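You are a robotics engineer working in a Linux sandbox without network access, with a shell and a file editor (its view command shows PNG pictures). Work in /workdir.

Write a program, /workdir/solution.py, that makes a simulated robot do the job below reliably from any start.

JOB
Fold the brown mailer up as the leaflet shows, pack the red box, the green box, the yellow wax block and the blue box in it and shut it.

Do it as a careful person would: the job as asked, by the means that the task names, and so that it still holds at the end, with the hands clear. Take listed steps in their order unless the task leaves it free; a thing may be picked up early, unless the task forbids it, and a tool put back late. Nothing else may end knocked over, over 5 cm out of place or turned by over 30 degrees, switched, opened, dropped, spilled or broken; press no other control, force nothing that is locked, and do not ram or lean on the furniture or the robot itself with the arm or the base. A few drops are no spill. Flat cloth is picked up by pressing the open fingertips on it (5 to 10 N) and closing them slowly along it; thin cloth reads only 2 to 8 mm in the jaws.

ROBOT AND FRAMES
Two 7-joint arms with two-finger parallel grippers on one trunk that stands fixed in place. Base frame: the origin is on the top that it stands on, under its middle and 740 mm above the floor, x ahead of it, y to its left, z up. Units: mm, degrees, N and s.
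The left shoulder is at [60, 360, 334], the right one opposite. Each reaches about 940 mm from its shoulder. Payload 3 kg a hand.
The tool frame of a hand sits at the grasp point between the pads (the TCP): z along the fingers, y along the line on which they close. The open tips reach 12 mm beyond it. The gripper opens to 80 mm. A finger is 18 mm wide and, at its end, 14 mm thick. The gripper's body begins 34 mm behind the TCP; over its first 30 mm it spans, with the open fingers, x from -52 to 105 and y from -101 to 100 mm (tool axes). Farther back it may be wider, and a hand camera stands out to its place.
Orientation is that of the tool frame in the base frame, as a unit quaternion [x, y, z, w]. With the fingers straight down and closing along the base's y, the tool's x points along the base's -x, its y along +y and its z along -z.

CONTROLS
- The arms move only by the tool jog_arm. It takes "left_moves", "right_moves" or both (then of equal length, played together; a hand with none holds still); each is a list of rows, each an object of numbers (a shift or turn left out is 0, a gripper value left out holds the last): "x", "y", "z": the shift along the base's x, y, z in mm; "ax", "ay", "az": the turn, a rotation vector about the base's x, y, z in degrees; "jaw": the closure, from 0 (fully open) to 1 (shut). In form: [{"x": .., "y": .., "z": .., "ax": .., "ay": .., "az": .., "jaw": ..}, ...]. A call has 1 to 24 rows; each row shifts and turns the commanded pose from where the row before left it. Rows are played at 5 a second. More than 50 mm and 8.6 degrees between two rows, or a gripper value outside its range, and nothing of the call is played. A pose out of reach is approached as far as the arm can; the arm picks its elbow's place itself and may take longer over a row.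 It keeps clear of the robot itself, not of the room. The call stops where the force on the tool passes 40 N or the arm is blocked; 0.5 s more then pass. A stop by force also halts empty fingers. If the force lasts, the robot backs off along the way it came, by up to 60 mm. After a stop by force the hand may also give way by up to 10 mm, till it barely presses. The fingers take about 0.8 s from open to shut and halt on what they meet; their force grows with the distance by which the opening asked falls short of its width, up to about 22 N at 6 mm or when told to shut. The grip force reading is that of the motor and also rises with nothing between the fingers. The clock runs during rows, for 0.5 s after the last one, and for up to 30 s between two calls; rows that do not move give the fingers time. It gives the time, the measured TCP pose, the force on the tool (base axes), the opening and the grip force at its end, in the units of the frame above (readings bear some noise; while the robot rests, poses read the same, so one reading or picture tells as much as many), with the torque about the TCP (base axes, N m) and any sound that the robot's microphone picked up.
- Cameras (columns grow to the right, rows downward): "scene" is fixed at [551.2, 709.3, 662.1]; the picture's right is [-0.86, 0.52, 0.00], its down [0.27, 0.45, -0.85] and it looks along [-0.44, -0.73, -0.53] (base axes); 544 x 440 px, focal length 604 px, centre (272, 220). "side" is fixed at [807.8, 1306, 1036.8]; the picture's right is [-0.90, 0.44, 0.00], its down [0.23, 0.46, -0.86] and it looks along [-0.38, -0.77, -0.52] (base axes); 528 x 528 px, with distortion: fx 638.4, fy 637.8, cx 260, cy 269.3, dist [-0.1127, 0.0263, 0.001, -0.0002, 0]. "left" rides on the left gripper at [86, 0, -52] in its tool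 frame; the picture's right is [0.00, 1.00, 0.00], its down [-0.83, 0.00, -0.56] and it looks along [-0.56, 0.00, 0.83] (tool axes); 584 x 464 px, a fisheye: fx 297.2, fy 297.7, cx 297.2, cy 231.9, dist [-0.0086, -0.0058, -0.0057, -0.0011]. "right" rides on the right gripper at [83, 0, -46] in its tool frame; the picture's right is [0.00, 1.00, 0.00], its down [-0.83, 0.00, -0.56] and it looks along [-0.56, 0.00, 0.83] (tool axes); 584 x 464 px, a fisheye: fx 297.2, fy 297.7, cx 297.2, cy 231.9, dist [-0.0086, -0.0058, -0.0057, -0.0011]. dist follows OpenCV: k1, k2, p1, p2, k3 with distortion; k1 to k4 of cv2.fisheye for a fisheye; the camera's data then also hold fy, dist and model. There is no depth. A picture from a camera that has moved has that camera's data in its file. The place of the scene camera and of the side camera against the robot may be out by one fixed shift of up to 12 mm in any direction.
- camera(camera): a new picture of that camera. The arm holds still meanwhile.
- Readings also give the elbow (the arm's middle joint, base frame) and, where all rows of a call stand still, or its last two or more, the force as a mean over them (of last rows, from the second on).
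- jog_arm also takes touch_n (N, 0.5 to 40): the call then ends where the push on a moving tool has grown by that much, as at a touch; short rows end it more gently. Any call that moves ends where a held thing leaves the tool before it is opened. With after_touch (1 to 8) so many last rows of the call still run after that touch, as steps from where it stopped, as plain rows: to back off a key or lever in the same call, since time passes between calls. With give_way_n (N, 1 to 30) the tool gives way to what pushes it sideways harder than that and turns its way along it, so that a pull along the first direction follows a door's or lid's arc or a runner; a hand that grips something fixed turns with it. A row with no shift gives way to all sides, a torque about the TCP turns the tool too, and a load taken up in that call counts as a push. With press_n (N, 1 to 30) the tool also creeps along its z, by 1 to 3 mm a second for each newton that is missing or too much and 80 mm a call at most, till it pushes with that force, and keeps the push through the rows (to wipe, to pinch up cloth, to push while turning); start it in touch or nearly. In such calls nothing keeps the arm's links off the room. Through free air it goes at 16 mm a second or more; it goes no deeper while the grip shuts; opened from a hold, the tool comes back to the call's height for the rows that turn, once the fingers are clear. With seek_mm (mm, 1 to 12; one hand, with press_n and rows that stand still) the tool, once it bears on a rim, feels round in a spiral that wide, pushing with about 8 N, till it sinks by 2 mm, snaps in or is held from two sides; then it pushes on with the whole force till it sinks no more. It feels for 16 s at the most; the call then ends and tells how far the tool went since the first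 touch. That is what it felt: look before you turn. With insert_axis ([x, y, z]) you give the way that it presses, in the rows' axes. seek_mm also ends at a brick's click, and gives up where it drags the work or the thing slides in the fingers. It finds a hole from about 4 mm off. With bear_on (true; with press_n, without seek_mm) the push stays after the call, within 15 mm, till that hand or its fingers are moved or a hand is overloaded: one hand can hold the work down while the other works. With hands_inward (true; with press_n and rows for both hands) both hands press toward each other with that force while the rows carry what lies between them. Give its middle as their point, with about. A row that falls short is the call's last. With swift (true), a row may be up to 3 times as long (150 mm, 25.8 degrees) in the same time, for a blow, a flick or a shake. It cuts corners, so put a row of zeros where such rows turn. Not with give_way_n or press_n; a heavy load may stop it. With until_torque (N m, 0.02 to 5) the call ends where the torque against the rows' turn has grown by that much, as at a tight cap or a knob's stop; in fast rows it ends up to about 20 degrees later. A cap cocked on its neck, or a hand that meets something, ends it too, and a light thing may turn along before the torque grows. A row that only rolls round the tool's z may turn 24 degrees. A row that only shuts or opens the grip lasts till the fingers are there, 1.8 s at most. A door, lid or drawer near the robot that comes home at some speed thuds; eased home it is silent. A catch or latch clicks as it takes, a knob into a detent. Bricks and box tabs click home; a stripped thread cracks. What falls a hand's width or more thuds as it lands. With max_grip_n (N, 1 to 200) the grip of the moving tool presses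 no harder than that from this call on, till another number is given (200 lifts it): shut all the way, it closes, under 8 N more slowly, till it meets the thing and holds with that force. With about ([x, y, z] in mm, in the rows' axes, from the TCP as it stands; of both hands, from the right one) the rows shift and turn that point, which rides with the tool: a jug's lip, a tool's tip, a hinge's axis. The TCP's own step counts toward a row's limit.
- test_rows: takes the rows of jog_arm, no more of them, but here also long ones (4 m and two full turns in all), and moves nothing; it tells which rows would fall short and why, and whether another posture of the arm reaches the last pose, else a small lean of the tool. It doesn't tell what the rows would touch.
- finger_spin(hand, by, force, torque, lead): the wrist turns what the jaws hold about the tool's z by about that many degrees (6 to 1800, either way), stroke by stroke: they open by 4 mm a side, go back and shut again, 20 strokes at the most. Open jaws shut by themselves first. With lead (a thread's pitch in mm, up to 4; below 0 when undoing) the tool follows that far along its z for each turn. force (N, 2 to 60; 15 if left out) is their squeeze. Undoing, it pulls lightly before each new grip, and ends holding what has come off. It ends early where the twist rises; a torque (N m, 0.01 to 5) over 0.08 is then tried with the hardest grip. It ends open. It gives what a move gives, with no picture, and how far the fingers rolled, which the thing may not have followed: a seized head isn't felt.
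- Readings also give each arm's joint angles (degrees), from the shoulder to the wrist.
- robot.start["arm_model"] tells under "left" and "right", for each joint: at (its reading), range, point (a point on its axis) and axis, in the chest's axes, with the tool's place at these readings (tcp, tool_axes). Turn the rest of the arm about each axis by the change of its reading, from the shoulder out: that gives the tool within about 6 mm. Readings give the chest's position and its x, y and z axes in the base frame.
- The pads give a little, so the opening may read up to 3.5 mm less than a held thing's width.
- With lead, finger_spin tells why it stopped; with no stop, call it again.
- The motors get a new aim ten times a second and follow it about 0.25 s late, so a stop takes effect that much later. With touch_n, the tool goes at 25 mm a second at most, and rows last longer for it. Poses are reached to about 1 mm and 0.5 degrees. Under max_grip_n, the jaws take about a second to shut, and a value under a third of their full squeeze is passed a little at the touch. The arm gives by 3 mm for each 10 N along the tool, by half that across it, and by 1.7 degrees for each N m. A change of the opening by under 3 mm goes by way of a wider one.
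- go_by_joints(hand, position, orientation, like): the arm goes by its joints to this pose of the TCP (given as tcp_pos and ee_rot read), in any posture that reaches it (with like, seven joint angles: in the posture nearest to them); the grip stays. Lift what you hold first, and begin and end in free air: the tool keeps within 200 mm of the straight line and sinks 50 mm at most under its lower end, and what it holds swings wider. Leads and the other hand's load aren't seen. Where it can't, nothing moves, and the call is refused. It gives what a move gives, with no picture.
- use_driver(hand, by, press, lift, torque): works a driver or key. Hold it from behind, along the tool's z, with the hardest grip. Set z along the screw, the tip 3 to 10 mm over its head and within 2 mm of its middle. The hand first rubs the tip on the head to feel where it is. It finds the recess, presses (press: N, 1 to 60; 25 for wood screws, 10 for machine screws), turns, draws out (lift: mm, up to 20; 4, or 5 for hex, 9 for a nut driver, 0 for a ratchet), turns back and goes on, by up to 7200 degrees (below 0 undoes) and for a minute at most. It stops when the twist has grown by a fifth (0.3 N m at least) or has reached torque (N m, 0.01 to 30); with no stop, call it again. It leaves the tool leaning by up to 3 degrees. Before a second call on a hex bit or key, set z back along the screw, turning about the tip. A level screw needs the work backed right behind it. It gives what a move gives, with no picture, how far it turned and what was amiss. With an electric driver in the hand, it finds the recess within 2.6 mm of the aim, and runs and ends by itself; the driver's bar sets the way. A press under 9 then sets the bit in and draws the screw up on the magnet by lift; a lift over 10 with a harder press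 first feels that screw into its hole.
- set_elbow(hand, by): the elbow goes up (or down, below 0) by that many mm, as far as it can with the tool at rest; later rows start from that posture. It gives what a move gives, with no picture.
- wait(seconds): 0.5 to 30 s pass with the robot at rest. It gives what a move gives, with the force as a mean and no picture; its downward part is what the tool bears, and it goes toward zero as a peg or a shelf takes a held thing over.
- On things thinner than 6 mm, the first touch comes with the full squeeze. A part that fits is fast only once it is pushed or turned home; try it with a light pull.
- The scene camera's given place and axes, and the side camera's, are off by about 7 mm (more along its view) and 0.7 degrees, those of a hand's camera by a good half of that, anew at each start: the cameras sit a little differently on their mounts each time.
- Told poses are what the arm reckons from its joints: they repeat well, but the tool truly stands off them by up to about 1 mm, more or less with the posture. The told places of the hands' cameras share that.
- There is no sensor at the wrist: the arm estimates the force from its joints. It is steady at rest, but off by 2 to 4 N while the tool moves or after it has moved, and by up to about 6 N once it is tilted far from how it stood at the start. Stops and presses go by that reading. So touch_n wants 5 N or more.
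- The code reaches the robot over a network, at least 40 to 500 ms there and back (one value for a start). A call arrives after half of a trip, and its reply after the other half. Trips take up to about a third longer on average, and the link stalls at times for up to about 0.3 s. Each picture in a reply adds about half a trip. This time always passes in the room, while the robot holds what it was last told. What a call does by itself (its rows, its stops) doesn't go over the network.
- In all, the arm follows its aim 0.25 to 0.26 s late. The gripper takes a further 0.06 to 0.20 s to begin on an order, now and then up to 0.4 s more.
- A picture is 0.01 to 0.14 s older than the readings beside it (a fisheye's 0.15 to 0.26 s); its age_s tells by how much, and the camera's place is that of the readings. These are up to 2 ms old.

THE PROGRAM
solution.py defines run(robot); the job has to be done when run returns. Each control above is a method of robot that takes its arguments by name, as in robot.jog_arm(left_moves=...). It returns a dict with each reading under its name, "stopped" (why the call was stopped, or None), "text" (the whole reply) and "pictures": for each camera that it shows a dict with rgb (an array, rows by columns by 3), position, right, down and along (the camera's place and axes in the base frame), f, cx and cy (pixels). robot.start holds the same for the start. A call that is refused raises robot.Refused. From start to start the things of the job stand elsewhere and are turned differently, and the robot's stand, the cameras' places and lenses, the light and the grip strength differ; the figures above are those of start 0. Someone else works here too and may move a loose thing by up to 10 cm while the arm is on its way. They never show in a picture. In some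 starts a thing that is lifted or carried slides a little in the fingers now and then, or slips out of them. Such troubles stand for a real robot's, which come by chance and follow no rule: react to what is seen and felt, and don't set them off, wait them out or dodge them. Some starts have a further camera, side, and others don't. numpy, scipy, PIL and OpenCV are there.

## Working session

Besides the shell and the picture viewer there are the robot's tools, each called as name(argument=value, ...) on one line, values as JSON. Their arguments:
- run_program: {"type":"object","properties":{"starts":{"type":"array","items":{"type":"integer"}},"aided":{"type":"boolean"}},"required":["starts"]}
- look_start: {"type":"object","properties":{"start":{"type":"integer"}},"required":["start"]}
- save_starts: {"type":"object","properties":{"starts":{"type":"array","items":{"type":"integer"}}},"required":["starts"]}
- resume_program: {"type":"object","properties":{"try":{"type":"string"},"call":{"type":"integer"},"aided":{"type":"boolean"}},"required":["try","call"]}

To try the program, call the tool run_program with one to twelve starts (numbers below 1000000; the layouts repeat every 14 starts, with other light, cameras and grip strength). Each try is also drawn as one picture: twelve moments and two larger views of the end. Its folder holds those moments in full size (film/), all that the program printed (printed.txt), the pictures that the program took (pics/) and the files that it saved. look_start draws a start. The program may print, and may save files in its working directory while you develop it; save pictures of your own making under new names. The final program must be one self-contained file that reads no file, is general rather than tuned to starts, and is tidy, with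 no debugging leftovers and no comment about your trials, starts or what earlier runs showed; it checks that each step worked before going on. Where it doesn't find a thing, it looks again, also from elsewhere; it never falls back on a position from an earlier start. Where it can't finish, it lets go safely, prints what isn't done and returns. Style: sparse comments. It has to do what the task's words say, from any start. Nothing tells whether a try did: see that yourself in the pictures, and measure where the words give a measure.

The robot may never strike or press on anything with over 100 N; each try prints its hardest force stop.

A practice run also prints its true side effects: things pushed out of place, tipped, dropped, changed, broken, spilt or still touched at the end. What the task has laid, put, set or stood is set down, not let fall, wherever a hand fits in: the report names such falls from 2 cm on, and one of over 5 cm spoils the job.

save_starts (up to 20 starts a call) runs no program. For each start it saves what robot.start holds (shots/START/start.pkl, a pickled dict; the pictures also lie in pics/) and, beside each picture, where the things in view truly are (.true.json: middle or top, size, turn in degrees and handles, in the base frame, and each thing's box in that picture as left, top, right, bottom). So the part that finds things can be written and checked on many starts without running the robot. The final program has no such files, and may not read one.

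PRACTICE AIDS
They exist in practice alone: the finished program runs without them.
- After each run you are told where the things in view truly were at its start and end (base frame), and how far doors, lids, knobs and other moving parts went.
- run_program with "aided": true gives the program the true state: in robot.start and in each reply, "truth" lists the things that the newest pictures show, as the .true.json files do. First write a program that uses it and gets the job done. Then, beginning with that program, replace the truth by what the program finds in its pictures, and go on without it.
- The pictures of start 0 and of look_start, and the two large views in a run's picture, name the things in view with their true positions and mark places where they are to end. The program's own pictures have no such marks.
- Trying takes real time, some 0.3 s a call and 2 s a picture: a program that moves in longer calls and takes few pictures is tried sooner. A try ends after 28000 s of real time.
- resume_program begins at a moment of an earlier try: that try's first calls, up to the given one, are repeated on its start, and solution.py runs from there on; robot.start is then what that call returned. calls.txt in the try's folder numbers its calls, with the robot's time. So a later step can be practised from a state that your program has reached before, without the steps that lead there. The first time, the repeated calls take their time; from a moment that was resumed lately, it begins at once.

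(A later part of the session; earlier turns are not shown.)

```bash
cd /workdir && ls && wc -l core.py model.py sight.py strokes.py job.py && cat job.py
```

```text
__pycache__
a.txt
b.txt
build.py
calls.py
cam.py
col.py
core.py
core_old2.py
dev.py
dev_old2.py
ed.py
eg.py
es.py
ev
ev.py
evs.sh
final.py
hr.py
job.py
job_old1.py
job_old2.py
kin.py
lg.py
lib.py
log.pkl
m.sh
ma.sh
mk
mock.py
model.py
mont.py
n.sh
nd.py
opt.py
pics
runs
s_all.py
s_dev.py
s_end.py
s_fold.py
sh.py
shots
sight.py
sight_old1.py
solution.py
sp.py
st.py
start0
strokes.py
t.py
tl.py
v
vis.py
  461 core.py
  116 model.py
  391 sight.py
  326 strokes.py
  627 job.py
 1921 total
from strokes import *


# ---------------------------------------------------------------- the job

class Job:
    def __init__(self, robot):
        self.arms, self.box, self.packing_place, self.goods = Arms(robot), None, None, {}
        self.mounts, self.grips, self.doubts = [np.zeros(6), np.zeros(6)], {}, []

    # ---- looking

    def views(self, *arms):
        self.arms.wait(0.5)
        parts = self.arms.balls(NEAR), self.arms.balls(FAR), (TRUNK_BALLS[:, :3], TRUNK_BALLS[:, 3])
        balls = [np.concatenate(part) for part in zip(*parts)]
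        return [View(self.arms.picture(arm), self.mounts[arm], balls) for arm in arms or (NEAR, FAR)]

    def look(self, bends=()):
        """Checks the mailer's place and bends, of which the given ones are new."""
        self.box, views, doubts = self.box.bent(dict(bends)), self.views(), [name for name in bends if name in self.doubts]
        box = recognise(self.box, views, doubts) or recognise(self.box, views, doubts, 126, 45, unmoved=0.48)
        if box is None:
            raise Failed("the mailer isn't seen where it should be")
        self.box = box

    def overview(self, x):
        for arm in (NEAR, FAR):
            self.go(arm, [(vec(x, 190 if arm == FAR else -190, 400), hand(0), 80)])
        return self.views()

    def survey(self):
        """Finds the mailer and what bounds the work, and sets the hand cameras true on the flat blank."""
        self.arms.together([[(vec(*p[:2], 410), R, g), (vec(420, y, 410), R, g)]
                            for (p, R, g), y in zip(self.arms.aim, (-220, 220))], speed=200)
        for x in (340, 280):
            views = self.overview(x)
            found = [box for y in (-160, 160) if (box := recognise(Mailer(130, y, 90), views, (), 133, 180, least=0.45))]
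            if found:
                break
        else:
            raise Failed("the mailer isn't found")
        self.box = max(found, key=lambda box: score(box, views, 2))
        if self.box.place[1] > 0:
            self.arms.mirror()
            self.box, views = self.box.put((0, 0, 180) + self.box.place * (1, -1, -1)), self.views()
        facing_leaflet = survey_leaflet(views)
        for arm, headings in ((NEAR, (0, 60, 180)), (FAR, (0, 90, 180))):
            self.stand_by(1 - arm)
            for a in headings:
                self.go(arm, *([(vec(*p) + 50 * heading(a), hand(a), 80)]
                               for p in ((170, -130, 220), (200, -90, 240), (230, -60, 260), (260, -60, 320))))
                views += self.views(arm)
        self.box = refine(self.box, views, (), (5, 4, 3, 3, 2, 2, 1.5, 1, 1), self.mounts)
        if support(self.box, views)[1] < 0.68:
            self.mounts = [np.zeros(6), np.zeros(6)]
            raise Failed("the pictures of the mailer don't agree")
        self.box.place[2] = wrap(self.box.place[2])
        if not facing_leaflet:
            survey_edge(views[2:])
        self.note_goods(views[:2])
        survey_board(views[FAR], self.goods)

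    def note_goods(self, views, names=GOODS):
        for name in names:
            self.goods[name] = max((find_good(view, name) for view in views), key=lambda option: option[0])[1]

    def find_mailer(self):
        """Looks for the mailer afresh, from above and from both sides."""
        for x in (340, 280, 400):
            views = self.overview(x)
            for arm in (NEAR, FAR):
                self.stand_by(arm)
            box = recognise(self.box, views + self.views(), self.doubts, 126, 45)
            if box:
                self.box = box
                return
        raise Failed("the mailer isn't found")

    # ---- moving about

    def go(self, arm, *paths, sweeping=False):
        self.arms.things = cKDTree(self.box.cloud()) if self.box else None
        return self.arms.approach(arm, *paths, sweeping=sweeping)

    def approach(self, arm, *paths, sweeping=False):
        """Brings the hand to the start of one of the mailer's paths, and looks again unless that is held."""
        path = paths[self.go(arm, *map(self.box.path, paths), sweeping=sweeping)]
        if not (self.grips or self.arms.pressing):
            self.confirm()
        return self.box.path(path)

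    def confirm(self):
        was = self.box.place
        self.look()
        if np.linalg.norm((self.box.place - was) * (1, 1, 2)) > 15:
            raise Failed("the mailer has moved")

    def stand_by(self, arm):
        pose = (vec(370, 300, 290), hand(60, 15, 60), 60) if arm == FAR else (vec(370, -520, 300), hand(-65, 15, -65), 60)
        if np.linalg.norm(self.arms.aim[arm][0] - pose[0]) > 5:
            self.go(arm, [pose])

    def descend(self, arm, pose, slow):
        self.arms.move(arm, [raised(pose, slow + 6), raised(pose, slow)], speed=150)
        self.arms.move(arm, [pose], speed=7, jolts=2)

    def hold(self, path, force):
        self.stand_by(NEAR)
        self.descend(FAR, self.approach(FAR, path)[1], 5)
        self.arms.press(FAR, force)

    def lift(self, arm, by=120):
        self.arms.move(arm, [raised(self.arms.aim[arm], by)], speed=150, undo=False)
        if self.arms.pressing.pop(arm, None):
            self.arms.aim[arm] = (*self.arms.pose(arm), self.arms.aim[arm][2])

    def release(self, arm, by):
        self.arms.shift(arm, 0 * UP, max(60, self.arms.aim[arm][2]), max_grip_n=200)
        self.grips.pop(arm, None)
        self.lift(arm, by)

    def withdraw(self):
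        """Opens both hands and takes them up, the higher one first."""
        for arm in sorted((NEAR, FAR), key=lambda arm: -self.arms.aim[arm][0][2]):
            try:
                self.release(arm, np.clip(340 - self.arms.aim[arm][0][2], 0, 110))
            except Failed as why:
                print(f"While withdrawing, {why}.")

    # ---- moving the mailer

    def drag(self, goal):
        """One stroke that slides the flat mailer under the fingertips, which slip as they go."""
        shift, yaw = (goal - self.box.place) * (1, 1, 0), self.box.place[2]
        shift = unit(shift) * min(130, np.linalg.norm(shift) * 1.3) @ turn(2, yaw)
        chord = self.box.chord()
        if 3 < chord < 50:
            spots = [(u, 40, hand(-90, 10, 90)) for u in (0, -12, -24, 12)]
        elif chord > 3 and sin(yaw) < 0:
            spots = [(-8, v, hand(-90, 7, -90)) for v in (-45, -10, 25)]
        else:
            along = (-45, -95) if chord > 3 else (115, 60) if sin(yaw) < 0 else (0, -35, -95)
            spots = [(0, v, hand(a - yaw, 10, 40 - yaw)) for v in along for a in (40, 220)]
        self.stand_by(NEAR)
        strokes = [moved(pressing(*spot), -UP) for spot in spots]
        path = self.approach(FAR, *(stroke + moved(stroke[::-1], shift) for stroke in strokes), sweeping=True)
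        self.descend(FAR, path[1], 6)
        self.arms.move(FAR, path[2:3], speed=16, jolts=8, undo=False)
        self.lift(FAR, 100)
        self.box = self.box.put(self.box.place + 0.7 * turn(2, yaw) @ shift)
        self.look()

    def pinch(self, arm, grips, places):
        """Pinches the front wall or the tuck flap, which sets it upright; returns the places that it can be led to."""
        panel = grips[0][0]

        def taking(grip):
            p, R, _ = pinching(*grip)
            edge = self.box.local(self.box.point(panel, p[0], -112 if panel == "front" else 300))
            return self.box.path([(edge + 60 * UP, R, 60), (edge, R, 60), (p, R, 30), (p, R, 0), (p, R, 0)])

        options = [(grip, places[:int(len(places) * share) + 1]) for share in (1, 0.6, 0.3) for grip in grips]
        paths = [taking(grip) + leading(grip, part) for grip, part in options]
        grip, part = options[self.go(arm, *(path + [raised(path[-1], 90 if panel == "front" else 50)] for path in paths), sweeping=True)]
        self.confirm()
        self.arms.move(arm, taking(grip))
        if not 0.3 < self.arms.gap(arm) < 8:
            raise Failed("the mailer wasn't gripped")
        self.grips[arm], self.box = grip, self.box.bent(PINCHED[panel])
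        return part

    def unpinch(self, arm):
        """Lets go of the front wall, which is rocked off a pad that it clings to."""
        p, R, _ = self.arms.aim[arm]
        for _ in range(3):
            self.arms.move(arm, [(p, R, 60)])
            self.look()
            if abs(self.box.local(p)[1] + HALF_V + CARD) < 20:
                break
            self.arms.move(arm, [(p, R @ turn(0, a), 26) for a in (0, 25, -25, 0)])
        self.release(arm, 90)

    def steer(self, goal, handle, holder=None, grip=None):
        """Leads the mailer toward the goal by the handle, and lets go unless that is the holder's wanted grip."""
        free = {panel: self.box.angles[panel] for panel in PINCHED[handle]}
        places = self.box.bent(PINCHED[handle]).way(goal, pinching(handle, 0, 0)[0])
        if not self.grips:
            short = grip and abs(goal[2] - self.box.place[2]) < 45
            if short and np.abs(goal - self.box.place).max() > 8:
                short = any(room > 3 for room, _ in postures(holder, from_above(leading(grip, [self.box.place] + places), 70)))
            arm, grips = (holder, [grip]) if short else (FAR, [(handle, u, a) for u in (-40, 40) for a in (0, 180)])
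            self.stand_by(1 - arm)
            places = self.pinch(arm, grips, places)
        (arm, held), = self.grips.items()
        self.stand_by(1 - arm)
        self.arms.move(arm, leading(held, places), speed=70, spin=35 if handle == "front" else 20, jolts=2)
        self.box = self.box.put(places[-1])
        if (arm, held) == (holder, grip):
            self.look()
        elif handle == "front":
            self.unpinch(arm)
        else:
            self.release(arm, 50)
            self.look(free)

    def bring(self, wish, station, holder=None, grip=None, near=20):
        """Slides the mailer to a good place near the wish; the holder, if any, is left with that grip on it."""
        upright = self.box.angles["front"] > 50
        if not upright and self.box.angles["back"] > 58 and abs(wish[2] - self.box.place[2]) > 25:
            self.swing_round(station.best(vec(*wish), 12)[0])
        wish = vec(*wish[:2], wish[2] if upright else self.box.place[2])
        if np.abs(wish - self.box.place).max() < near and station.room(self.box.place) > 10:
            goal, room = self.box.place, 10
        else:
            goal, room = station.best(wish, 30 if upright else 0)
        for _ in range(9):
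            off = np.abs(goal - self.box.place)
            there = (off < (4, 4, 2)).all() or off.max() < near and station.room(self.box.place) > min(6, room / 2, room - 2)
            if there and self.grips == ({holder: grip} if grip else {}):
                return
            if upright:
                self.steer(goal, "front", holder, grip)
            else:
                self.drag(goal)
        raise Failed("the mailer doesn't slide into place")

    def swing_round(self, goal):
        """Turns the mailer by its tuck flap, which is too springy to place it exactly."""
        for slack in (4, 4, 4, 6, 8, 12):
            if abs(goal[2] - self.box.place[2]) > slack:
                self.steer(goal, "tuck")

    def present(self, side, wish, paths, scenes=(), borne=()):
        """Has one arm hold the front wall while the other can follow the paths on that side; returns that one."""
        worker, grip = FAR if side > 0 else NEAR, ("front", -70 * side, 90 + 90 * side)
        holding = 1 - worker, from_above([pinching(*grip)], 70)
        station = Station(self.box, [[holding, (worker, path)] for path in paths] + list(scenes), [PINCHED["front"]], borne)
        self.bring(wish, station, 1 - worker, grip, 60)
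        return worker

    # ---- folding

    def expect(self, panel, least, most=180):
        if not least <= self.box.angles[panel] <= most:
            name = panel if isinstance(panel, str) else panel[0]
            raise Failed(f"the {name} panel is bent by {self.box.angles[panel]:.0f} degrees")

    def crease(self, arm, path, seconds, flat=True):
        """Feels for the bench and a flap's edge, lifts the flap by that edge and lets it spring back."""
        above, beside, *path = self.box.path(path)
        out = unit((beside[0] - path[0][0]) * (1, 1, 0))
        self.arms.move(arm, [above])
        self.descend(arm, beside, 2)
        if flat:
            self.arms.move(arm, [raised(beside, -5)], speed=5, jolts=2)
            path = moved(path, UP * (self.arms.pose(arm)[0][2] + 0.4 - path[0][0][2]))
            self.arms.move(arm, moved(path[:1], 8 * out))
        if self.arms.move(arm, moved(path[:1], 8 * out) + moved(path[:1], -8 * out), speed=7, jolts=2, touch_n=5):
            raise Failed("an edge of the mailer wasn't felt")
        path = moved(path, out * ((self.arms.pose(arm)[0] - path[0][0]) @ out))
        self.arms.move(arm, path[:2], speed=8, jolts=2)
        self.arms.move(arm, path[2:], speed=25, jolts=3)
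        self.arms.wait(seconds)
        self.arms.move(arm, moved(path[-1:], 8 * out + 12 * UP) + moved(path[-1:], 40 * out + 15 * UP))

    def front_wall(self):
        overhangs = Bench.edge < 340
        hold = pressing(80, 10, hand(-90, 12, 90))
        lift = [] if overhangs else edge_lift(flap_path(FRONT - (16, 0, 0), -90, 62.5, FRONT_LIFT, 70), -90)
        rows = (FRONT_SCOOP if overhangs else FRONT_CATCH) + FRONT_PUSH
        push = from_above(flap_path(FRONT - (56, 0, 0), -90, 62.5, rows, 70), 70 if overhangs else 15)
        push += push[-2:-7:-1] + moved(push[-6:-5], vec(0, -25, 70))
        station = Station(self.box, [[(FAR, hold), (NEAR, lift + push)]], [{}, {"front": 90}, {"front": 145}],
                          overhanging=[(u, -108, 0) for u in (-100, -10) if overhangs])
        self.bring((Bench.edge - 62, -165, 90) if overhangs else (240, -165, 90), station, near=12)
        self.hold(hold, 20)
        self.approach(NEAR, lift + push)
        for _ in range(3 if lift else 0):
            if self.box.angles["front"] < 15:
                self.crease(NEAR, lift, 2)
                self.look({"front": 22})
        self.expect("front", 15 if lift else -5)
        path = self.box.path(push)
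        self.arms.move(NEAR, path[:2])
        self.arms.move(NEAR, path[2:-6], speed=35, jolts=3)
        self.arms.wait(15)
        self.arms.move(NEAR, path[-6:], speed=80)
        self.lift(FAR)
        self.look({"front": 87, ("front ear", 1): -10, ("front ear", -1): -10})
        self.expect("front", 78)

    def start_lid(self):
< truncated lines 356-373 >
...(NEAR, up + leave)]], [{}, {"back": 45}, {"back": 70}]), near=12)
        self.hold(hold, 18)
        self.arms.move(NEAR, self.approach(NEAR, up + leave, sweeping=True)[:len(up)], speed=60, jolts=3)
        self.arms.wait(10)
        self.arms.move(NEAR, self.box.path(leave))
        self.lift(FAR)
        self.look({"back": 33, "lid": 8})
        if self.box.chord() < 30:
            raise Failed("the lid didn't stay up")

    def straighten_lid(self):
        """Bends a lid that has leant on the holder's wrist straight again, over the holder's hand."""
        path = self.box.path(rolled(pokes(STRAIGHTEN)))
        self.lift(FAR, 12)
        self.descend(FAR, self.box.path(pressing(-8, 31, hand(-90, 18, -90)))[1], 5)
        self.arms.press(FAR, 15)
        self.arms.move(NEAR, path, speed=70)
        self.arms.wait(2)
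        self.arms.move(NEAR, path[::-1])

    def back_wall(self):
        overhangs = Bench.edge < 340
        for least, stage in () if overhangs else ((7, self.start_lid), (30, self.raise_lid)):
            if self.box.chord() < least:
                stage()
        hold = pressing(-15, -40, hand(-90, 12, -90)) if overhangs else pressing(-8, -50, hand(-90, 7, -90))
        up, push, leave = back_paths(self.box, overhangs)
        station = Station(self.box, [[(FAR, hold), (NEAR, up + push + leave)]], [{}, {"back": 45}, {"back": 135, "lid": -30}],
                          overhanging=[(u, 270, 0) for u in (-60, 10) if overhangs])
        self.bring((225, -130, 222) if overhangs else (190, -155, -90), station, near=12)
        self.hold(hold, 18)
        self.arms.move(NEAR, self.approach(NEAR, up + push + leave, sweeping=True)[:len(up)], speed=70, jolts=3)
        self.arms.wait(5)
        self.arms.move(NEAR, self.box.path(push), speed=45, jolts=0)
        self.arms.wait(15)
        if not overhangs:
            self.arms.move(NEAR, self.box.path(leave[:-1]))
            self.straighten_lid()
        self.arms.move(NEAR, self.box.path(leave if overhangs else leave[-1:]))
        self.lift(FAR)
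        was, bends = self.box.place, {"back": 75, "lid": -4, "tuck": -8 * overhangs}
        self.box = self.box.bent(bends)
        self.go(FAR, *(self.box.path([raised(pinching("front", u, a), 90)]) for u, a in ((40, 0), (-40, 180), (-40, 0), (40, 180))))
        self.look(bends)
        self.expect("back", 72 if np.abs(self.box.place - was).max() > 5 else 67)

    def ears(self, side):
        paths = {(end + " ear", side): ear_path(end, side, wall) for end, wall in (("front", HELD), ("back", self.box.angles["back"]))}
        arm = self.present(side, (280, -180, 94) if side > 0 else (250, -60, 108), paths.values())
        for ear, path in paths.items():
            if self.box.angles[ear] < 70:
                path = self.approach(arm, path)
                self.arms.move(arm, path[:-4], speed=45, jolts=2)
                self.arms.wait(5)
                self.arms.move(arm, path[-4:])
                self.look({ear: 83})
                self.expect(ear, 70)

    def side_wall(self, side):
        path = side_lift(side)
        arm = self.present(side, (280, -180, 94) if side > 0 else (260, -105, 112), [path])
        self.approach(arm, path)
        heel = vec(-side * (HALF_U if self.box.angles["outer", -side] > 10 else 236), 0, 0)
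        (p, R, g), tilt = pinching(*self.grips[1 - arm]), turn(1, -side * np.degrees(12 / (236 + abs(heel[0]))))
        level = self.arms.aim[1 - arm]
        self.arms.move(1 - arm, self.box.path([(heel + tilt @ (p - heel), tilt @ R, g)]))
        try:
            self.crease(arm, path, 6, flat=False)
        finally:
            self.arms.move(1 - arm, [level], speed=15)
        self.look({("outer", side): 48, ("rim", side): 6})
        self.expect(("outer", side), 36)

    def first_roll(self):
        roll, hook = whole_roll(self.box, -1), hook_path(self.box)
        self.present(-1, (260, -105, 112), [roll], [[(FAR, hook[:4]), (NEAR, roll)]], [(-HALF_U, 0, 0)])
        rest = self.roll_up(NEAR, -1)
        self.unpinch(FAR)
        hook = self.approach(FAR, hook)
        self.arms.move(FAR, hook[:4], speed=60)
        self.look({"back": 85})
        self.roll_in(NEAR, -1, rest)
        self.arms.move(FAR, hook[4:])
        self.check_roll(-1)

    def second_roll(self):
        station = Station(self.box, [[(NEAR, backstop()), (FAR, whole_roll(self.box, 1))]], borne=[(HALF_U, 0, 0)])
        self.bring((280, -90, 100), station, near=60)
        self.stand_by(FAR)
        self.arms.move(NEAR, self.approach(NEAR, backstop()))
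        rest = self.roll_up(FAR, 1)
        self.arms.shift(NEAR, -15 * heading(self.box.place[2]))
        self.look()
        self.roll_in(FAR, 1, rest)
        self.lift(NEAR)
        self.check_roll(1)

    def roll_up(self, arm, side):
        """Sets the side wall upright and starts to curl it; returns the rows that are left."""
        up, rest = roll_rows(self.box, side)
        self.arms.move(arm, self.approach(arm, whole_roll(self.box, side))[:len(up) + 1], speed=50, jolts=2)
        bends = zip(("front ear", "back ear", "outer", "rim", "inner"), (90, 90, *up[-1]))
        self.box = self.box.bent({(panel, side): bend for panel, bend in bends})
        return rest

    def roll_in(self, arm, side, rows):
        """Rolls the inner wall down, then pinches both walls and rocks them till the tabs click."""
        self.arms.heard = ""
        self.arms.move(arm, self.box.path(roll_path(side, rows)), speed=25)
        self.arms.shift(arm, 0 * UP, 0)
        for lean in (1, -16, 1, -20, 1, -20):
            R = self.box.path(sided([(UP, turn(0, rows[-1][5]) @ hand(-90, lean, 0), 0)], side))[0][1]
            self.arms.move(arm, [(self.arms.aim[arm][0], R, 0)], spin=12)
            if "click" in self.arms.heard:
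                break
        self.release(arm, 70)

    def check_roll(self, side):
        self.look({("outer", side): 90, ("rim", side): 80, ("inner", side): 100})
        if "click" not in self.arms.heard:
            raise Failed("the tabs didn't click")

    # ---- packing

    def turn_round(self, slack=8):
        box = self.box.bent({"lid": -3, "tuck": 0, ("wing", 1): 0, ("wing", -1): 0})
        scenes = [[(NEAR, packing(-43) + packing(47))]]
        scenes += [[(NEAR, stroke(box, 1)), (FAR, stroke(box, -1))] for stroke in (wing_twist, wing_squeeze)]
        scenes += [[(FAR, rear_stop())]]
        if self.packing_place is None or np.abs(self.box.place - self.packing_place).max() > slack:
            self.bring((238, -45, -86), Station(box, scenes, borne=[(0, 60, 0)]))
            self.packing_place = self.box.place
            self.stand_by(FAR)

    def hover(self, name):
        """Brings the open hand over the good and returns its path down, or None if that lies in the mailer."""
        grasps = [(camera, lean) for lean in (0, -10, 10, -20) for camera in (180, 0)]
        for vantage in ((170, 160), (170, 160), (220, 40), (200, -140), (120, 200), (260, 200), (260, 40), (170, 160)):
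            block = self.goods.pop(name, None)
            if block is None:
                self.go(NEAR, *([(vec(*vantage, 300), hand(a), 80)] for a in (0, -45, 45)))
            else:
                grasps.append(grasps.pop(self.go(NEAR, *(picking(block, *grasp) for grasp in grasps))))
            self.note_goods(self.views(NEAR), [name])
            now = self.goods[name]
            if now and self.inside(now):
                return None
            if block and now:
                now.yaw = block.yaw + wrap(now.yaw - block.yaw, 180)
                if np.linalg.norm(now.middle - block.middle) < 22 and abs(now.yaw - block.yaw) < 12:
                    return picking(now, *grasps[-1])
        raise Failed(f"the {name} isn't found")

    def inside(self, block):
        u, v, z = self.box.local(block.middle)
        return abs(u) < 85 and abs(v) < 55 and z < 50

    def pack(self, name):
        self.turn_round()
        self.go(FAR, [(vec(70, 735, 190), hand(270), 80)])
        pick = self.hover(name)
        if pick is None:
            return
        (p, R, _), width, (first, last) = pick[1], self.goods[name].size[1], SLOTS[name]
        lift = [(p + depth * R[:, 2], R, 0) for depth in (32, -61)]
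        self.arms.move(NEAR, pick + moved(pick[1:], lift[0][0] - p), speed=120)
        try:
            self.arms.move(NEAR, lift[:1], max_grip_n=15)
            self.arms.move(NEAR, lift[1:])
            self.check_held(name)
            path = self.approach(NEAR, packing(first))
            self.check_held(name)
            self.arms.move(NEAR, path, speed=70)
        except Failed:
            if abs(self.arms.gap(NEAR) - width) < 6:
                self.put_back(lift[1])
            raise
        self.arms.shift(NEAR, -14 * UP, speed=7, touch_n=6)
        self.arms.shift(NEAR, 2 * UP)
        self.arms.shift(NEAR, (last - first) * heading(self.box.place[2]), speed=25)
        self.arms.shift(NEAR, 0 * UP, width + 5, max_grip_n=200)
        self.lift(NEAR, 110)
        self.note_goods(self.views(NEAR), [name])
        if not (self.goods[name] and self.inside(self.goods[name])):
            raise Failed(f"the {name} isn't seen in the mailer")

    def put_back(self, above):
        try:
            self.go(NEAR, [above])
        finally:
            self.arms.shift(NEAR, -self.arms.aim[NEAR][0][2] * UP, speed=15, touch_n=6)

    def check_held(self, name):
        if abs(self.arms.gap(NEAR) - self.goods[name].size[1]) > 6:
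            raise Failed(f"the {name} isn't in the hand")

    # ---- shutting

    def bend_wings(self):
        """Each hand twists its wing in turn, while the other one steadies the lid."""
        self.stand_by(FAR)
        self.turn_round()
        paths = [self.approach(arm, wing_twist(self.box, side)) for arm, side in ((NEAR, 1), (FAR, -1))]
        self.arms.together([path[:4] for path in paths], speed=60)
        for arm, path in enumerate(paths):
            self.arms.move(arm, path[4:-5])
            self.arms.wait(5)
            self.arms.move(arm, path[-5:-2])
        self.arms.together([path[-2:] for path in paths], speed=80)
        self.check_wings(53, 45)

    def check_wings(self, likely, least):
        self.look({("wing", 1): likely, ("wing", -1): likely})
        for side in (1, -1):
            self.expect(("wing", side), least)

    def bend_tuck(self):
        self.stand_by(FAR)
        self.turn_round(15)
        if self.box.angles["tuck"] < 18:
            path = self.approach(NEAR, *(tuck_twist(self.box, camera) for camera in (0, 180)))
            self.arms.move(NEAR, path[:4], speed=60)
            self.arms.move(NEAR, path[4:8], speed=40, spin=25)
            self.arms.wait(3)
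            self.arms.move(NEAR, path[8:], speed=80)
            self.look({"tuck": 27})
            self.expect("tuck", 18)
        path = self.approach(NEAR, *(tuck_push(self.box, camera) for camera in (0, 180)))
        self.arms.move(NEAR, path, speed=30)
        self.arms.wait(6)
        self.arms.move(NEAR, path[-2::-1], speed=60)
        self.look({"tuck": 60})
        self.expect("tuck", 50)

    def squeeze_wings(self):
        self.turn_round(30)
        paths = [self.approach(arm, wing_squeeze(self.box, side)) for arm, side in ((NEAR, 1), (FAR, -1))]
        self.arms.together(paths, speed=25)
        self.arms.wait(5)
        self.arms.together([path[-2::-1] for path in paths], speed=60)
        self.check_wings(85, 78)

    def bend_lid(self):
        if self.box.angles["lid"] < 12:
            self.squeeze_wings()
        self.stand_by(FAR)
        path = self.approach(NEAR, *(lid_push(self.box, camera) for camera in (0, 180)), sweeping=True)
        self.arms.move(NEAR, path[:3], speed=40)
        self.arms.move(NEAR, path[3:4], speed=6, jolts=2)
        self.arms.move(NEAR, path[4:], speed=30, jolts=2)
        self.arms.wait(10)
        self.arms.move(NEAR, path[-2:-6:-1] + moved(path[-5:-4], vec(30, 0, 80)))
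        self.look({"lid": 33, ("wing", 1): 84, ("wing", -1): 84})
        self.expect("lid", 17)

    def shut(self):
        self.turn_round(40)
        self.stand_by(NEAR)
        self.arms.move(FAR, self.approach(FAR, rear_stop()), speed=50)
        path = self.approach(NEAR, *(closing_path(self.box, camera) for camera in (0, 180)), sweeping=True)
        self.arms.move(NEAR, path[:5], speed=30, jolts=2)
        self.arms.move(NEAR, path[5:8], speed=30, jolts=2)
        self.arms.wait(2)
        self.arms.move(NEAR, path[8:], speed=30, jolts=2)
        self.arms.shift(NEAR, -14 * UP, speed=6, touch_n=15)
        self.arms.wait(10)
        self.lift(NEAR)
        self.arms.move(FAR, self.box.path(rear_stop()[1::-1]))
        self.look({"lid": 90, "tuck": 89, ("wing", 1): 89, ("wing", -1): 89})
        self.expect("lid", 84)

    # ---- the whole

    def steps(self):
        """Each step's name, its action, and the panels that it bends."""
        lid, wings = ["back", "lid"], [("wing", 1), ("wing", -1)]
        walls = [("raising the front wall", self.front_wall, ["front"]), ("raising the back wall", self.back_wall, lid)]
        steps = walls if self.box is None or sin(self.box.place[2]) > 0 else walls[::-1]
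        for s in (1, -1):
            steps += [("folding a pair of ears in", partial(self.ears, s), [("front ear", s), ("back ear", s)]),
                      ("raising a side wall", partial(self.side_wall, s), [("outer", s)])]
        steps += [("rolling a side wall in", roll, [("outer", s), ("rim", s), ("inner", s)])
                  for s, roll in ((-1, self.first_roll), (1, self.second_roll))]
        steps += [("turning the mailer for packing", self.turn_round, [])]
        steps += [(f"packing the {name}", partial(self.pack, name), []) for name in GOODS]
        return steps + [("bending the wings", self.bend_wings, wings), ("bending the tuck flap", self.bend_tuck, ["tuck"]),
                        ("leading the wings in", self.bend_lid, ["lid"] + wings), ("shutting the lid", self.shut, ["lid", "tuck"])]

    def achieve(self, name, action, doubts):
        self.doubts = doubts
        for tries_left in (3, 2, 1, 0):
            try:
                return action()
            except Failed as why:
                if not tries_left:
                    raise
                print(f"While {name}, {why}; trying again.")
                self.withdraw()
                if action != self.survey:
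                    self.find_mailer()

    def work(self):
        steps = self.steps()
        try:
            self.achieve("surveying the bench", self.survey, [])
            steps = self.steps()
            while steps:
                self.achieve(*steps[0])
                del steps[0]
            print("The mailer is folded, packed and shut.")
        except (Failed, self.arms.robot.Refused) as why:
            print(f"Stopped: {why}. Not done: {', '.join(dict.fromkeys(step[0] for step in steps))}.")
        self.withdraw()


def run(robot):
    Job(robot).work()
```

```bash
cd /workdir && cat core.py
```

```text
import itertools
from functools import cached_property, partial, reduce

import cv2
import numpy as np
from scipy.sparse.csgraph import dijkstra
from scipy.spatial import cKDTree
from scipy.spatial.transform import Rotation as Rot

# Everything is reckoned in a frame in which the mailer lies on the -y side: the
# arm on that side is NEAR, the other one FAR. The arms are mirror images.
NEAR, FAR = 0, 1
FLIP = np.array([1.0, -1.0, 1.0])
UP = np.array([0.0, 0.0, 1.0])
TIP = 12.0


class Failed(Exception):
    pass


def vec(*a):
    return np.array(a, float)


def unit(a):
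    return a / (np.linalg.norm(a, axis=-1, keepdims=True) + 1e-12)


def sin(a):
    return np.sin(np.radians(a))


def cos(a):
    return np.cos(np.radians(a))


def wrap(a, period=360.0):
    return (a + period / 2) % period - period / 2


def turn(axis, angle):
    i, j = [(1, 2), (2, 0), (0, 1)][axis]
    R = np.zeros(np.shape(angle) + (3, 3))
    R[..., axis, axis] = 1
    R[..., i, i] = R[..., j, j] = cos(angle)
    R[..., j, i] = sin(angle)
    R[..., i, j] = -R[..., j, i]
    return R


def hand(heading, lean=0.0, toward=0.0):
    """Fingers down, camera toward `heading`, wrist leaning toward `toward`."""
    tilt = turn(2, toward) @ turn(1, lean) @ turn(2, -toward)
    return tilt @ turn(2, heading) @ np.diag([1.0, -1.0, -1.0])


def rotvec(R):
    return Rot.from_matrix(R).as_rotvec(degrees=True)


def mirrored(p, R):
    return p * FLIP, R * np.outer(FLIP, FLIP)


def blend(start, goal, f):
    (p, R, g), (p1, R1, g1) = start, goal
    return p + f * (p1 - p), Rot.from_rotvec(f * rotvec(R1 @ R.T), degrees=True).as_matrix() @ R, g + f * (g1 - g)


def between(start, path, step, angle):
    """Cuts a path of (position, rotation, opening) into short steps."""
    out = []
    for goal in path:
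        (p, R, g), (p1, R1, g1) = start, goal
        n = max(1, int(np.ceil(max(np.linalg.norm(p1 - p) / step, np.linalg.norm(rotvec(R1 @ R.T)) / angle,
                                   abs(g1 - g) / 20) - 1e-6)))
        out += [blend(start, goal, (k + 1) / n) for k in range(n)]
        start = goal
    return out


# ---------------------------------------------------------------- arm model

SHOULDER = vec(60, -360, 334)
OFFSETS = np.array([[0, 0, 0], [0, 0, 0], [0, 0, 316], [82.5, 0, 0], [-82.5, 0, 384], [0, 0, 0],
                    [-88, 0, 207]])
LOW = vec(-164, -99, -164, 6, -164, -33, -209)
HIGH = vec(164, 99, 164, 174, 164, 179, 119)
CAPSULES = [
    (0, (0, 0, -200), (0, 0, -100), 72), (0, (0, -75, 0), (0, 75, 0), 64),
    (0, (0, 0, -130), (0, -70, 0), 60), (1, (0, 70, 0), (0, 0, 130), 57),
    (1, (0, 0, 130), (0, 0, 230), 57), (2, (0, 0, -80), (82, 55, 0), 55),
    (3, (0, -60, 0), (0, 60, 0), 52), (3, (0, -55, 0), (-82, 0, 80), 55),
    (3, (-82, 0, 80), (-82, 0, 170), 57), (4, (0, 30, -200), (0, 85, -120), 35),
    (4, (0, 85, -120), (0, 85, -20), 35), (4, (0, 0, 0), (0, 80, 0), 50),
    (5, (0, 0, 0), (-88, 0, 0), 47), (5, (-88, 0, -40), (-88, 0, 60), 46),
    (6, (0, 0, -132), (0, -85, -132), 24), (6, (0, -80, -56), (0, 80, -56), 23),
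    (6, (0, -72, -76), (0, 72, -76), 29), (6, (-34, 0, -60), (-34, 0, -74), 22),
    (6, (30, 0, -92), (80, 0, -70), 8), (6, (90, 0, -58), (90, 0, -58), 20)]
TRUNK = [((0, 0, 0), (0, 0, 45), 52), ((-85, 0, 110), (36, 0, 110), 32),
         ((0, 0, 110), (-160, 0, 1020), 19), ((-150, 0, 1050), (-150, 0, 1050), 90)]
TRUNK += [((60, y, z), (60, y, z), r) for y in (-360, 360) for z, r in ((20, 102), (70, 102), (120, 113))]


class Bench:
    """What bounds the work: the leaflet's foot (middle and facing), the side and end of the goods' board, the bench's edge."""
    leaflet, board, edge = (900.0, 0.0, 0.0), (70.0, 0.0, 320.0), None

    @classmethod
    def room(cls, c):
        x, y, z = np.moveaxis(c, -1, 0)
        walls = np.minimum.reduce([0.58 * z + 0.81 * (x + 230), 800 - np.abs(y), np.maximum(700 - z, 330 - np.abs(x - 100))])
        if cls.edge is None:
            return np.minimum.reduce([walls, 620 - x, np.maximum(z - 310, 200 - x)])
        depth, along, _ = np.moveaxis((c - vec(*cls.leaflet[:2], 0)) @ turn(2, cls.leaflet[2]), -1, 0)
        leaflet = np.maximum.reduce([0.58 * z - 0.81 * depth - np.clip(z / 4 - 30, 0, 14), np.abs(along) - 215, z - 270])
        beside = np.maximum(cls.board[0] + cls.board[1] * x - y, x - cls.board[2])
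        goods = np.minimum(np.maximum(beside, z - 12), np.maximum(beside + 20, z - 32))
        return np.minimum.reduce([walls, leaflet + 10 * (z < 5), goods, max(690, cls.leaflet[0] + 240) - x])


def beads(a, b, r):
    n = int(np.ceil(np.linalg.norm(np.subtract(b, a)) / (0.8 * r))) + 1
    return [(*c, r) for c in np.linspace(a, b, n)]


BALLS = np.array([(link, *b) for link, *c in CAPSULES for b in beads(*c)])
BALL_LINK, BALL_R = BALLS[:, 0].astype(int), BALLS[:, 4]
TRUNK_BALLS = np.array([b for c in TRUNK for b in beads(*c)])


def links(q):
    """Origins and axes of the near arm's links; the last is the tool frame."""
    p, R = SHOULDER + np.zeros((len(q), 3)), np.eye(3)
    ps, Rs = [], []
    for i in range(7):
        p = p + R @ OFFSETS[i]
        R = R @ turn(1 if i % 2 else 2, q[:, i])
        ps.append(p)
        Rs.append(R)
    return np.stack(ps, 1), np.stack(Rs, 1)


def tool_pose(arm, q):
    ps, Rs = links(q[None])
    return mirrored(ps[0, 6], Rs[0, 6]) if arm == FAR else (ps[0, 6], Rs[0, 6])


def jacobian(ps, Rs):
    axes = np.stack([Rs[:, i, :, 1 if i % 2 else 2] for i in range(7)], 1)
    return np.concatenate([np.cross(axes, ps[:, 6:] - ps) / 300, axes], 2)


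def solve(arm, p, R, q, rounds):
    """Least-motion inverse kinematics from each of the postures q."""
    if arm == FAR:
        p, R = mirrored(p, R)
    for k in range(rounds + 1):
        ps, Rs = links(q)
        e = np.c_[(p - ps[:, 6]) / 300, np.radians(rotvec(R @ Rs[:, 6].transpose(0, 2, 1)))]
        done = np.abs(e).max(1) < 1e-3
        if k == rounds or done.all():
            return q, done
        Jt = jacobian(ps, Rs)
        gram = Jt.transpose(0, 2, 1) @ Jt + 1e-3 * np.eye(6)
        dq = np.degrees(Jt @ np.linalg.solve(gram, e[..., None]))[..., 0]
        q = np.clip(q + dq / np.maximum(1, np.abs(dq).max(1, keepdims=True) / 25), LOW, HIGH)


def body(arm, q, gap):
    """Balls that cover the arm, the four on the fingers last."""
    ps, Rs = links(q)
    fingers = [(0, s * (gap / 2 + y), z) for s in (-1, 1) for y, z in ((6, 2), (15, -22))]
    link = np.r_[BALL_LINK, [6] * 4]
    c = ps[:, link] + (Rs[:, link] @ np.r_[BALLS[:, 1:4], fingers][..., None])[..., 0]
    return c * FLIP if arm == FAR else c, np.r_[BALL_R, [11] * 4], link


def obstacle(arm, q, gap):
    """The arm with the margin that the robot keeps round it."""
    c, r, link = body(arm, q[None], gap)
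    return c[0], r + vec(22, 12, 6, 6, 4, 2, 0)[link]


def gap_between(c, r, c2, r2):
    d2 = (c ** 2).sum(-1)[..., None] + (c2 ** 2).sum(-1)[..., None, :] - 2 * c @ np.swapaxes(c2, -1, -2)
    return (np.sqrt(np.maximum(d2, 0)) - r[:, None] - r2).min((-1, -2))


def clearance(arm, q, gap, others=None, things=None):
    """Least distance from the robot, the bounds of the work space and the things."""
    c, r, link = body(arm, q, gap)
    outer, inner = link >= 5, link <= 1
    d = np.minimum(gap_between(c[:, link >= 2], r[link >= 2], TRUNK_BALLS[:, :3], TRUNK_BALLS[:, 3]),
                   gap_between(c[:, link >= 4], r[link >= 4], c[:, inner], r[inner]))
    if others is not None:
        d = np.minimum(d, gap_between(c, r + 8 * (link < 6), *others))
    z = c[..., 2]
    d = np.minimum(d, (Bench.room(c) - r).min(1) + 5)
    d = np.minimum(d, (z - r)[:, (link >= 2) & (link < 6)].min(1) - 15)
    if things is not None:
        near = things.query(c[:, link >= 3], distance_upper_bound=120)[0] - r[link >= 3]
        d = np.minimum.reduce([d, near.min(1), (z - r)[:, outer].min(1) - 25])
    return d


def swivel(q):
    """How far the elbow is swung out of the upright plane."""
    return np.degrees(np.arcsin(np.abs(links(q)[1][:, 3, 2, 1])))


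def solutions(arm, p, R):
    """Postures that reach a pose, with the elbow swung more or less to either side."""
    def distinct(q, ok):
        q = q[ok & (np.abs(q[:, 2]) < 75) & (swivel(q) < 45) & (links(q)[0][:, 3, 2] > 480)]
        keep = []
        for one in q[np.argsort(swivel(q))]:
            if not keep or np.abs(one - keep).max(1).min() > 12:
                keep.append(one)
        return np.reshape(keep, (-1, 7))

    x, y, _ = p * (FLIP if arm == FAR else 1) - SHOULDER
    seeds = vec(*[(np.degrees(np.arctan2(y, x)) - swing, 15 + abs(swing) / 4, swing, 135, twist, 40, roll)
                  for swing in (-60, 0, 60) for twist in (-50, 0, 50) for roll in (-150, -45, 60)])
    q = distinct(*solve(arm, p, R, seeds, 25))
    for _ in range(2 if len(q) else 0):
        idle = np.linalg.svd(jacobian(*links(q)))[0][:, :, -1]
        q = distinct(*solve(arm, p, R, np.clip(np.concatenate([q + by * idle for by in (0, -44, -22, 22, 44)]), LOW, HIGH), 4))
    return q


def postures(arm, path, others=None, things=None, hint=None):
    """Ways for the arm to follow the path, the best first: (room, joint angles)."""
    q = solutions(arm, *path[0][:2])
    room, trail = np.full(len(q), 30.0), q[:, None]
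    for p, R, g in path[:1] + between(path[0], path[1:], 40, 15):
        if len(q):
            q1, ok = solve(arm, p, R, q, 6)
            ok &= np.abs(q1 - q).max(1) < 40
            slack = (np.minimum(q1 - LOW, HIGH - q1) * vec(2, 2, 2, 6, 2, 2, 2)).min(1)
            room = np.minimum.reduce([room, slack, 2 * (88 - np.abs(q1[:, 2])), clearance(arm, q1, g, others)])
            if things is not None:
                c, r, link = body(arm, q1, g)
                upper = (link >= 3) & (link <= 5)
                near = things.query(c[:, upper], distance_upper_bound=100)[0] - r[upper]
                room = np.minimum(room, near.min(1))
            q, room, trail = q1[ok], room[ok], np.concatenate([trail, q1[:, None]], 1)[ok]
    if not len(q):
        return []
    merit = room + np.minimum(room, 12) - 0.15 * (swivel(trail[:, 0]) + swivel(q)) - 0.01 * np.abs(np.diff(trail, axis=1)).sum((1, 2))
    if hint is not None:
        merit -= 0.02 * np.abs(trail[:, 0] - hint).max(1)
    return [(room[i], trail[i]) for i in np.argsort(-merit)]


def route(arm, q0, q1, gap, others, things):
    """A short chain of postures that leads from q0 to q1 on straight lines in joint space."""
    ends = clearance(arm, np.array([q0, q1]), gap, others, things)

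    def free(a, b, margin):
        q = np.linspace(a, b, int(np.abs(b - a).max() / 2.5) + 2)
        need = np.minimum(margin, np.minimum(ends[0] - 3 + 0.6 * np.abs(q - q0).max(1),
                                             ends[1] - 3 + 0.6 * np.abs(q - q1).max(1)))
        p = links(q)[0][:, 6]
        if (np.linalg.norm(p - np.linspace(p[0], p[-1], len(p)), axis=1).max() > 170
                or p[:, 2].min() < min(p[0, 2], p[-1, 2]) - 40):
            return False
        return all((clearance(arm, q[k::4], gap, others, things) >= need[k::4]).all()
                   for k in range(min(4, len(q))))

    if free(q0, q1, 24):
        return [q1]
    vias, rng = [], np.random.default_rng(1)
    for q, by in itertools.product(np.linspace(q0, q1, 5), itertools.product((0, 100), (0,), (0, 60, 130, 200))):
        p, R = tool_pose(arm, q)
        vias.append(solve(arm, p + by, R, q[None], 8)[0][0])
    spread = rng.normal(0, 1, (400, 7)) * rng.uniform(5, 50, (400, 1)) - vec(0, 8, 0, 8, 0, 0, 0)
    vias = np.clip(np.r_[vias, q0 + rng.uniform(-0.1, 1.1, (400, 1)) * (q1 - q0) + spread], LOW + 4, HIGH - 4)
    vias = vias[(np.abs(vias[:, 1]) < 50) & (swivel(vias) < 45)]
    room = clearance(arm, vias, gap, others, things)
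    for margin in (24, 12, 6):
        nodes = np.r_[[q1, q0], vias[room > margin + 12][:90]]
        balls = body(arm, nodes, gap)[0][:, ::6]
        cost = np.linalg.norm(balls[:, None] - balls, axis=-1).max(-1) + 80
        for _ in range(250):
            total, onward = dijkstra(cost, indices=0, return_predecessors=True)
            if np.isinf(total[1]):
                break
            way = [1]
            while way[-1] and free(nodes[way[-1]], nodes[onward[way[-1]]], margin):
                way.append(onward[way[-1]])
            if way[-1] == 0:
                return list(nodes[way[1:]])
            cost[way[-1], onward[way[-1]]] = cost[onward[way[-1]], way[-1]] = 0
    return None


# ---------------------------------------------------------------- the robot

class Arms:
    def __init__(self, robot):
        self.robot, self.reading = robot, robot.start
        self.names, self.flip = ("right", "left"), np.ones(3)
        self.aim = [(*self.pose(a), self.gap(a)) for a in (NEAR, FAR)]
        self.things, self.pressing, self.heard = None, {}, ""

    def mirror(self):
        self.names, self.flip = self.names[::-1], self.flip * FLIP
        self.aim = [(*mirrored(p, R), g) for p, R, g in self.aim[::-1]]

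    def read(self, arm, what):
        return np.array(self.reading[f"{self.names[arm]}_{what}"], float)

    def convert(self, p, R):
        return p * self.flip, R * np.outer(self.flip, self.flip)

    def pose(self, arm):
        return self.convert(self.read(arm, "tcp_pos"), Rot.from_quat(self.read(arm, "ee_rot")).as_matrix())

    def joints(self, arm):
        return self.read(arm, "joint angles")

    def gap(self, arm):
        return float(self.read(arm, "finger_gap"))

    def force(self, arm):
        return self.read(arm, "ft_force") * self.flip

    def balls(self, arm):
        c, r, _ = body(arm, self.joints(arm)[None], self.gap(arm))
        return c[0], r

    def other(self, arm):
        return obstacle(1 - arm, self.joints(1 - arm), self.gap(1 - arm))

    def halted(self):
        self.aim = [(*self.pose(arm), self.aim[arm][2]) for arm in (NEAR, FAR)]

    def wait(self, seconds):
        self.reading = self.robot.wait(seconds=seconds)

    def rows(self, arm, steps):
        rows = []
        for p, R, g in steps:
            shift, swing = self.convert(p - self.aim[arm][0], R @ self.aim[arm][1].T)
            values = [*shift, *rotvec(swing), np.clip(1 - g / 80, 0, 1)]
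            rows.append(dict(zip(("x", "y", "z", "ax", "ay", "az", "jaw"), map(float, values))))
            self.aim[arm] = p, R, g
        return rows

    def jog(self, steps, **options):
        moves = {self.names[arm] + "_moves": self.rows(arm, steps[arm]) for arm in steps}
        self.reading = self.robot.jog_arm(**moves, **options)
        self.heard += self.reading["text"]
        why = self.reading["stopped"]
        if why:
            self.halted()
        elif "out of reach" in self.reading["text"]:
            for arm in steps:
                if np.linalg.norm(self.pose(arm)[0] - self.aim[arm][0]) > 25:
                    why = "fell short"
                self.aim[arm] = (*self.pose(arm), self.aim[arm][2])
        return why

    def together(self, paths, speed=40.0, spin=30.0):
        """Both hands follow their paths, point by point in step."""
        steps, last = [], list(self.aim)
        for goals in zip(*paths):
            n = max(len(between(a, [b], speed / 5, spin / 5)) for a, b in zip(last, goals))
            steps += [[blend(a, b, (k + 1) / n) for a, b in zip(last, goals)] for k in range(n)]
            last = goals
        for k in range(0, len(steps), 24):
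            why = self.jog(dict(enumerate(zip(*steps[k:k + 24]))))
            if why:
                raise Failed(f"the arms {why}")

    def move(self, arm, path, speed=100.0, spin=40.0, jolts=1, undo=True, **options):
        """Follows the path, going on after so many jolts and else back again; False if a touch ended it."""
        path, done = [self.aim[arm]] + between(self.aim[arm], path, speed / 5, spin / 5), 1
        while done < len(path):
            rows = path[done:done + 24]
            why = self.jog({arm: rows}, **options)
            if not why:
                done += len(rows)
                continue
            if "as was asked" in why:
                return False
            here, axes, _ = self.aim[arm]
            done += np.argmin([np.linalg.norm(p - here) + np.linalg.norm(rotvec(R @ axes.T)) for p, R, _ in rows])
            jolts -= "left the tool" not in why
            if not ("force" in why or "left the tool" in why) or jolts < 0:
                if undo:
                    self.move(arm, path[done - 1::-1], 200, undo=False)
                raise Failed(f"the {self.names[arm]} arm {why}")
            if 1 - arm in self.pressing:
                self.press(1 - arm, self.pressing[1 - arm])
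            path[done:done + 1] = between(self.aim[arm], [path[done]], speed / 5, spin / 5)
        return True

    def press(self, arm, force):
        for _ in range(3):
            why = self.jog({arm: [self.aim[arm]] * 7}, press_n=force, bear_on=True, insert_axis=[0, 0, -1])
            self.aim[arm] = (*self.pose(arm), self.aim[arm][2])
            if not why:
                self.pressing[arm] = force
                return
        raise Failed(f"the {self.names[arm]} arm {why}")

    def shift(self, arm, by, gap=None, **options):
        p, R, g = self.aim[arm]
        return self.move(arm, [(p + by, R, g if gap is None else gap)], **options)

    def swing(self, arm, q):
        """Goes to the posture by the joints; a last stretch that they refuse is jogged."""
        line = np.linspace(self.joints(arm), q, 17)
        poses = [(*tool_pose(arm, via), self.aim[arm][2]) for via in line]
        for k in (16, 14, 12, 8, 0):
            position, axes = self.convert(*poses[k][:2])
            try:
                self.reading = self.robot.go_by_joints(
                    hand=self.names[arm], position=position.tolist(),
                    orientation=Rot.from_matrix(axes).as_quat().tolist(), like=line[k].tolist())
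            except self.robot.Refused:
                continue
            self.aim[arm] = poses[k]
            if self.reading["stopped"]:
                self.halted()
                raise Failed(f"the {self.names[arm]} arm {self.reading['stopped']}")
            break
        self.move(arm, poses[k + 1:], speed=200)

    def go(self, arm, q):
        way = route(arm, self.joints(arm), q, self.gap(arm), self.other(arm), self.things)
        for via in way or []:
            self.swing(arm, via)
        return way is not None

    def touches(self, arm, q, gap):
        c, r, link = body(arm, q[None], gap)
        return self.things is not None and (self.things.query(c[0, link >= 3])[0] - r[link >= 3]).min() < -3

    def approach(self, arm, *paths, sweeping=False):
        """Brings the hand to the start of the first path that leaves the arm room, and returns its index."""
        options = []
        for k, path in enumerate(paths):
            ways = postures(arm, path, self.other(arm), None if sweeping else self.things, self.joints(arm))
            ways = [(room, trail) for room, trail in ways if room > -5 and not self.touches(arm, trail[0], path[0][2])]
            options += [(room - 3 * rank - k / 2, trail[0], k) for rank, (room, trail) in enumerate(ways[:3])]
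            if ways and ways[0][0] > 15:
                break
        for _, q, k in sorted(options, key=lambda option: -option[0])[:4]:
            if np.abs(q - self.joints(arm)).max() < 0.5 or self.go(arm, q):
                if abs(self.aim[arm][2] - paths[k][0][2]) > 1:
                    self.move(arm, paths[k][:1])
                return k
        raise Failed(f"the {self.names[arm]} arm finds no free way")

    def picture(self, arm):
        picture = self.robot.camera(camera=self.names[arm])["pictures"][self.names[arm]]
        return {**picture, **{k: np.array(picture[k]) * self.flip for k in ("position", "right", "down", "along")}}
```

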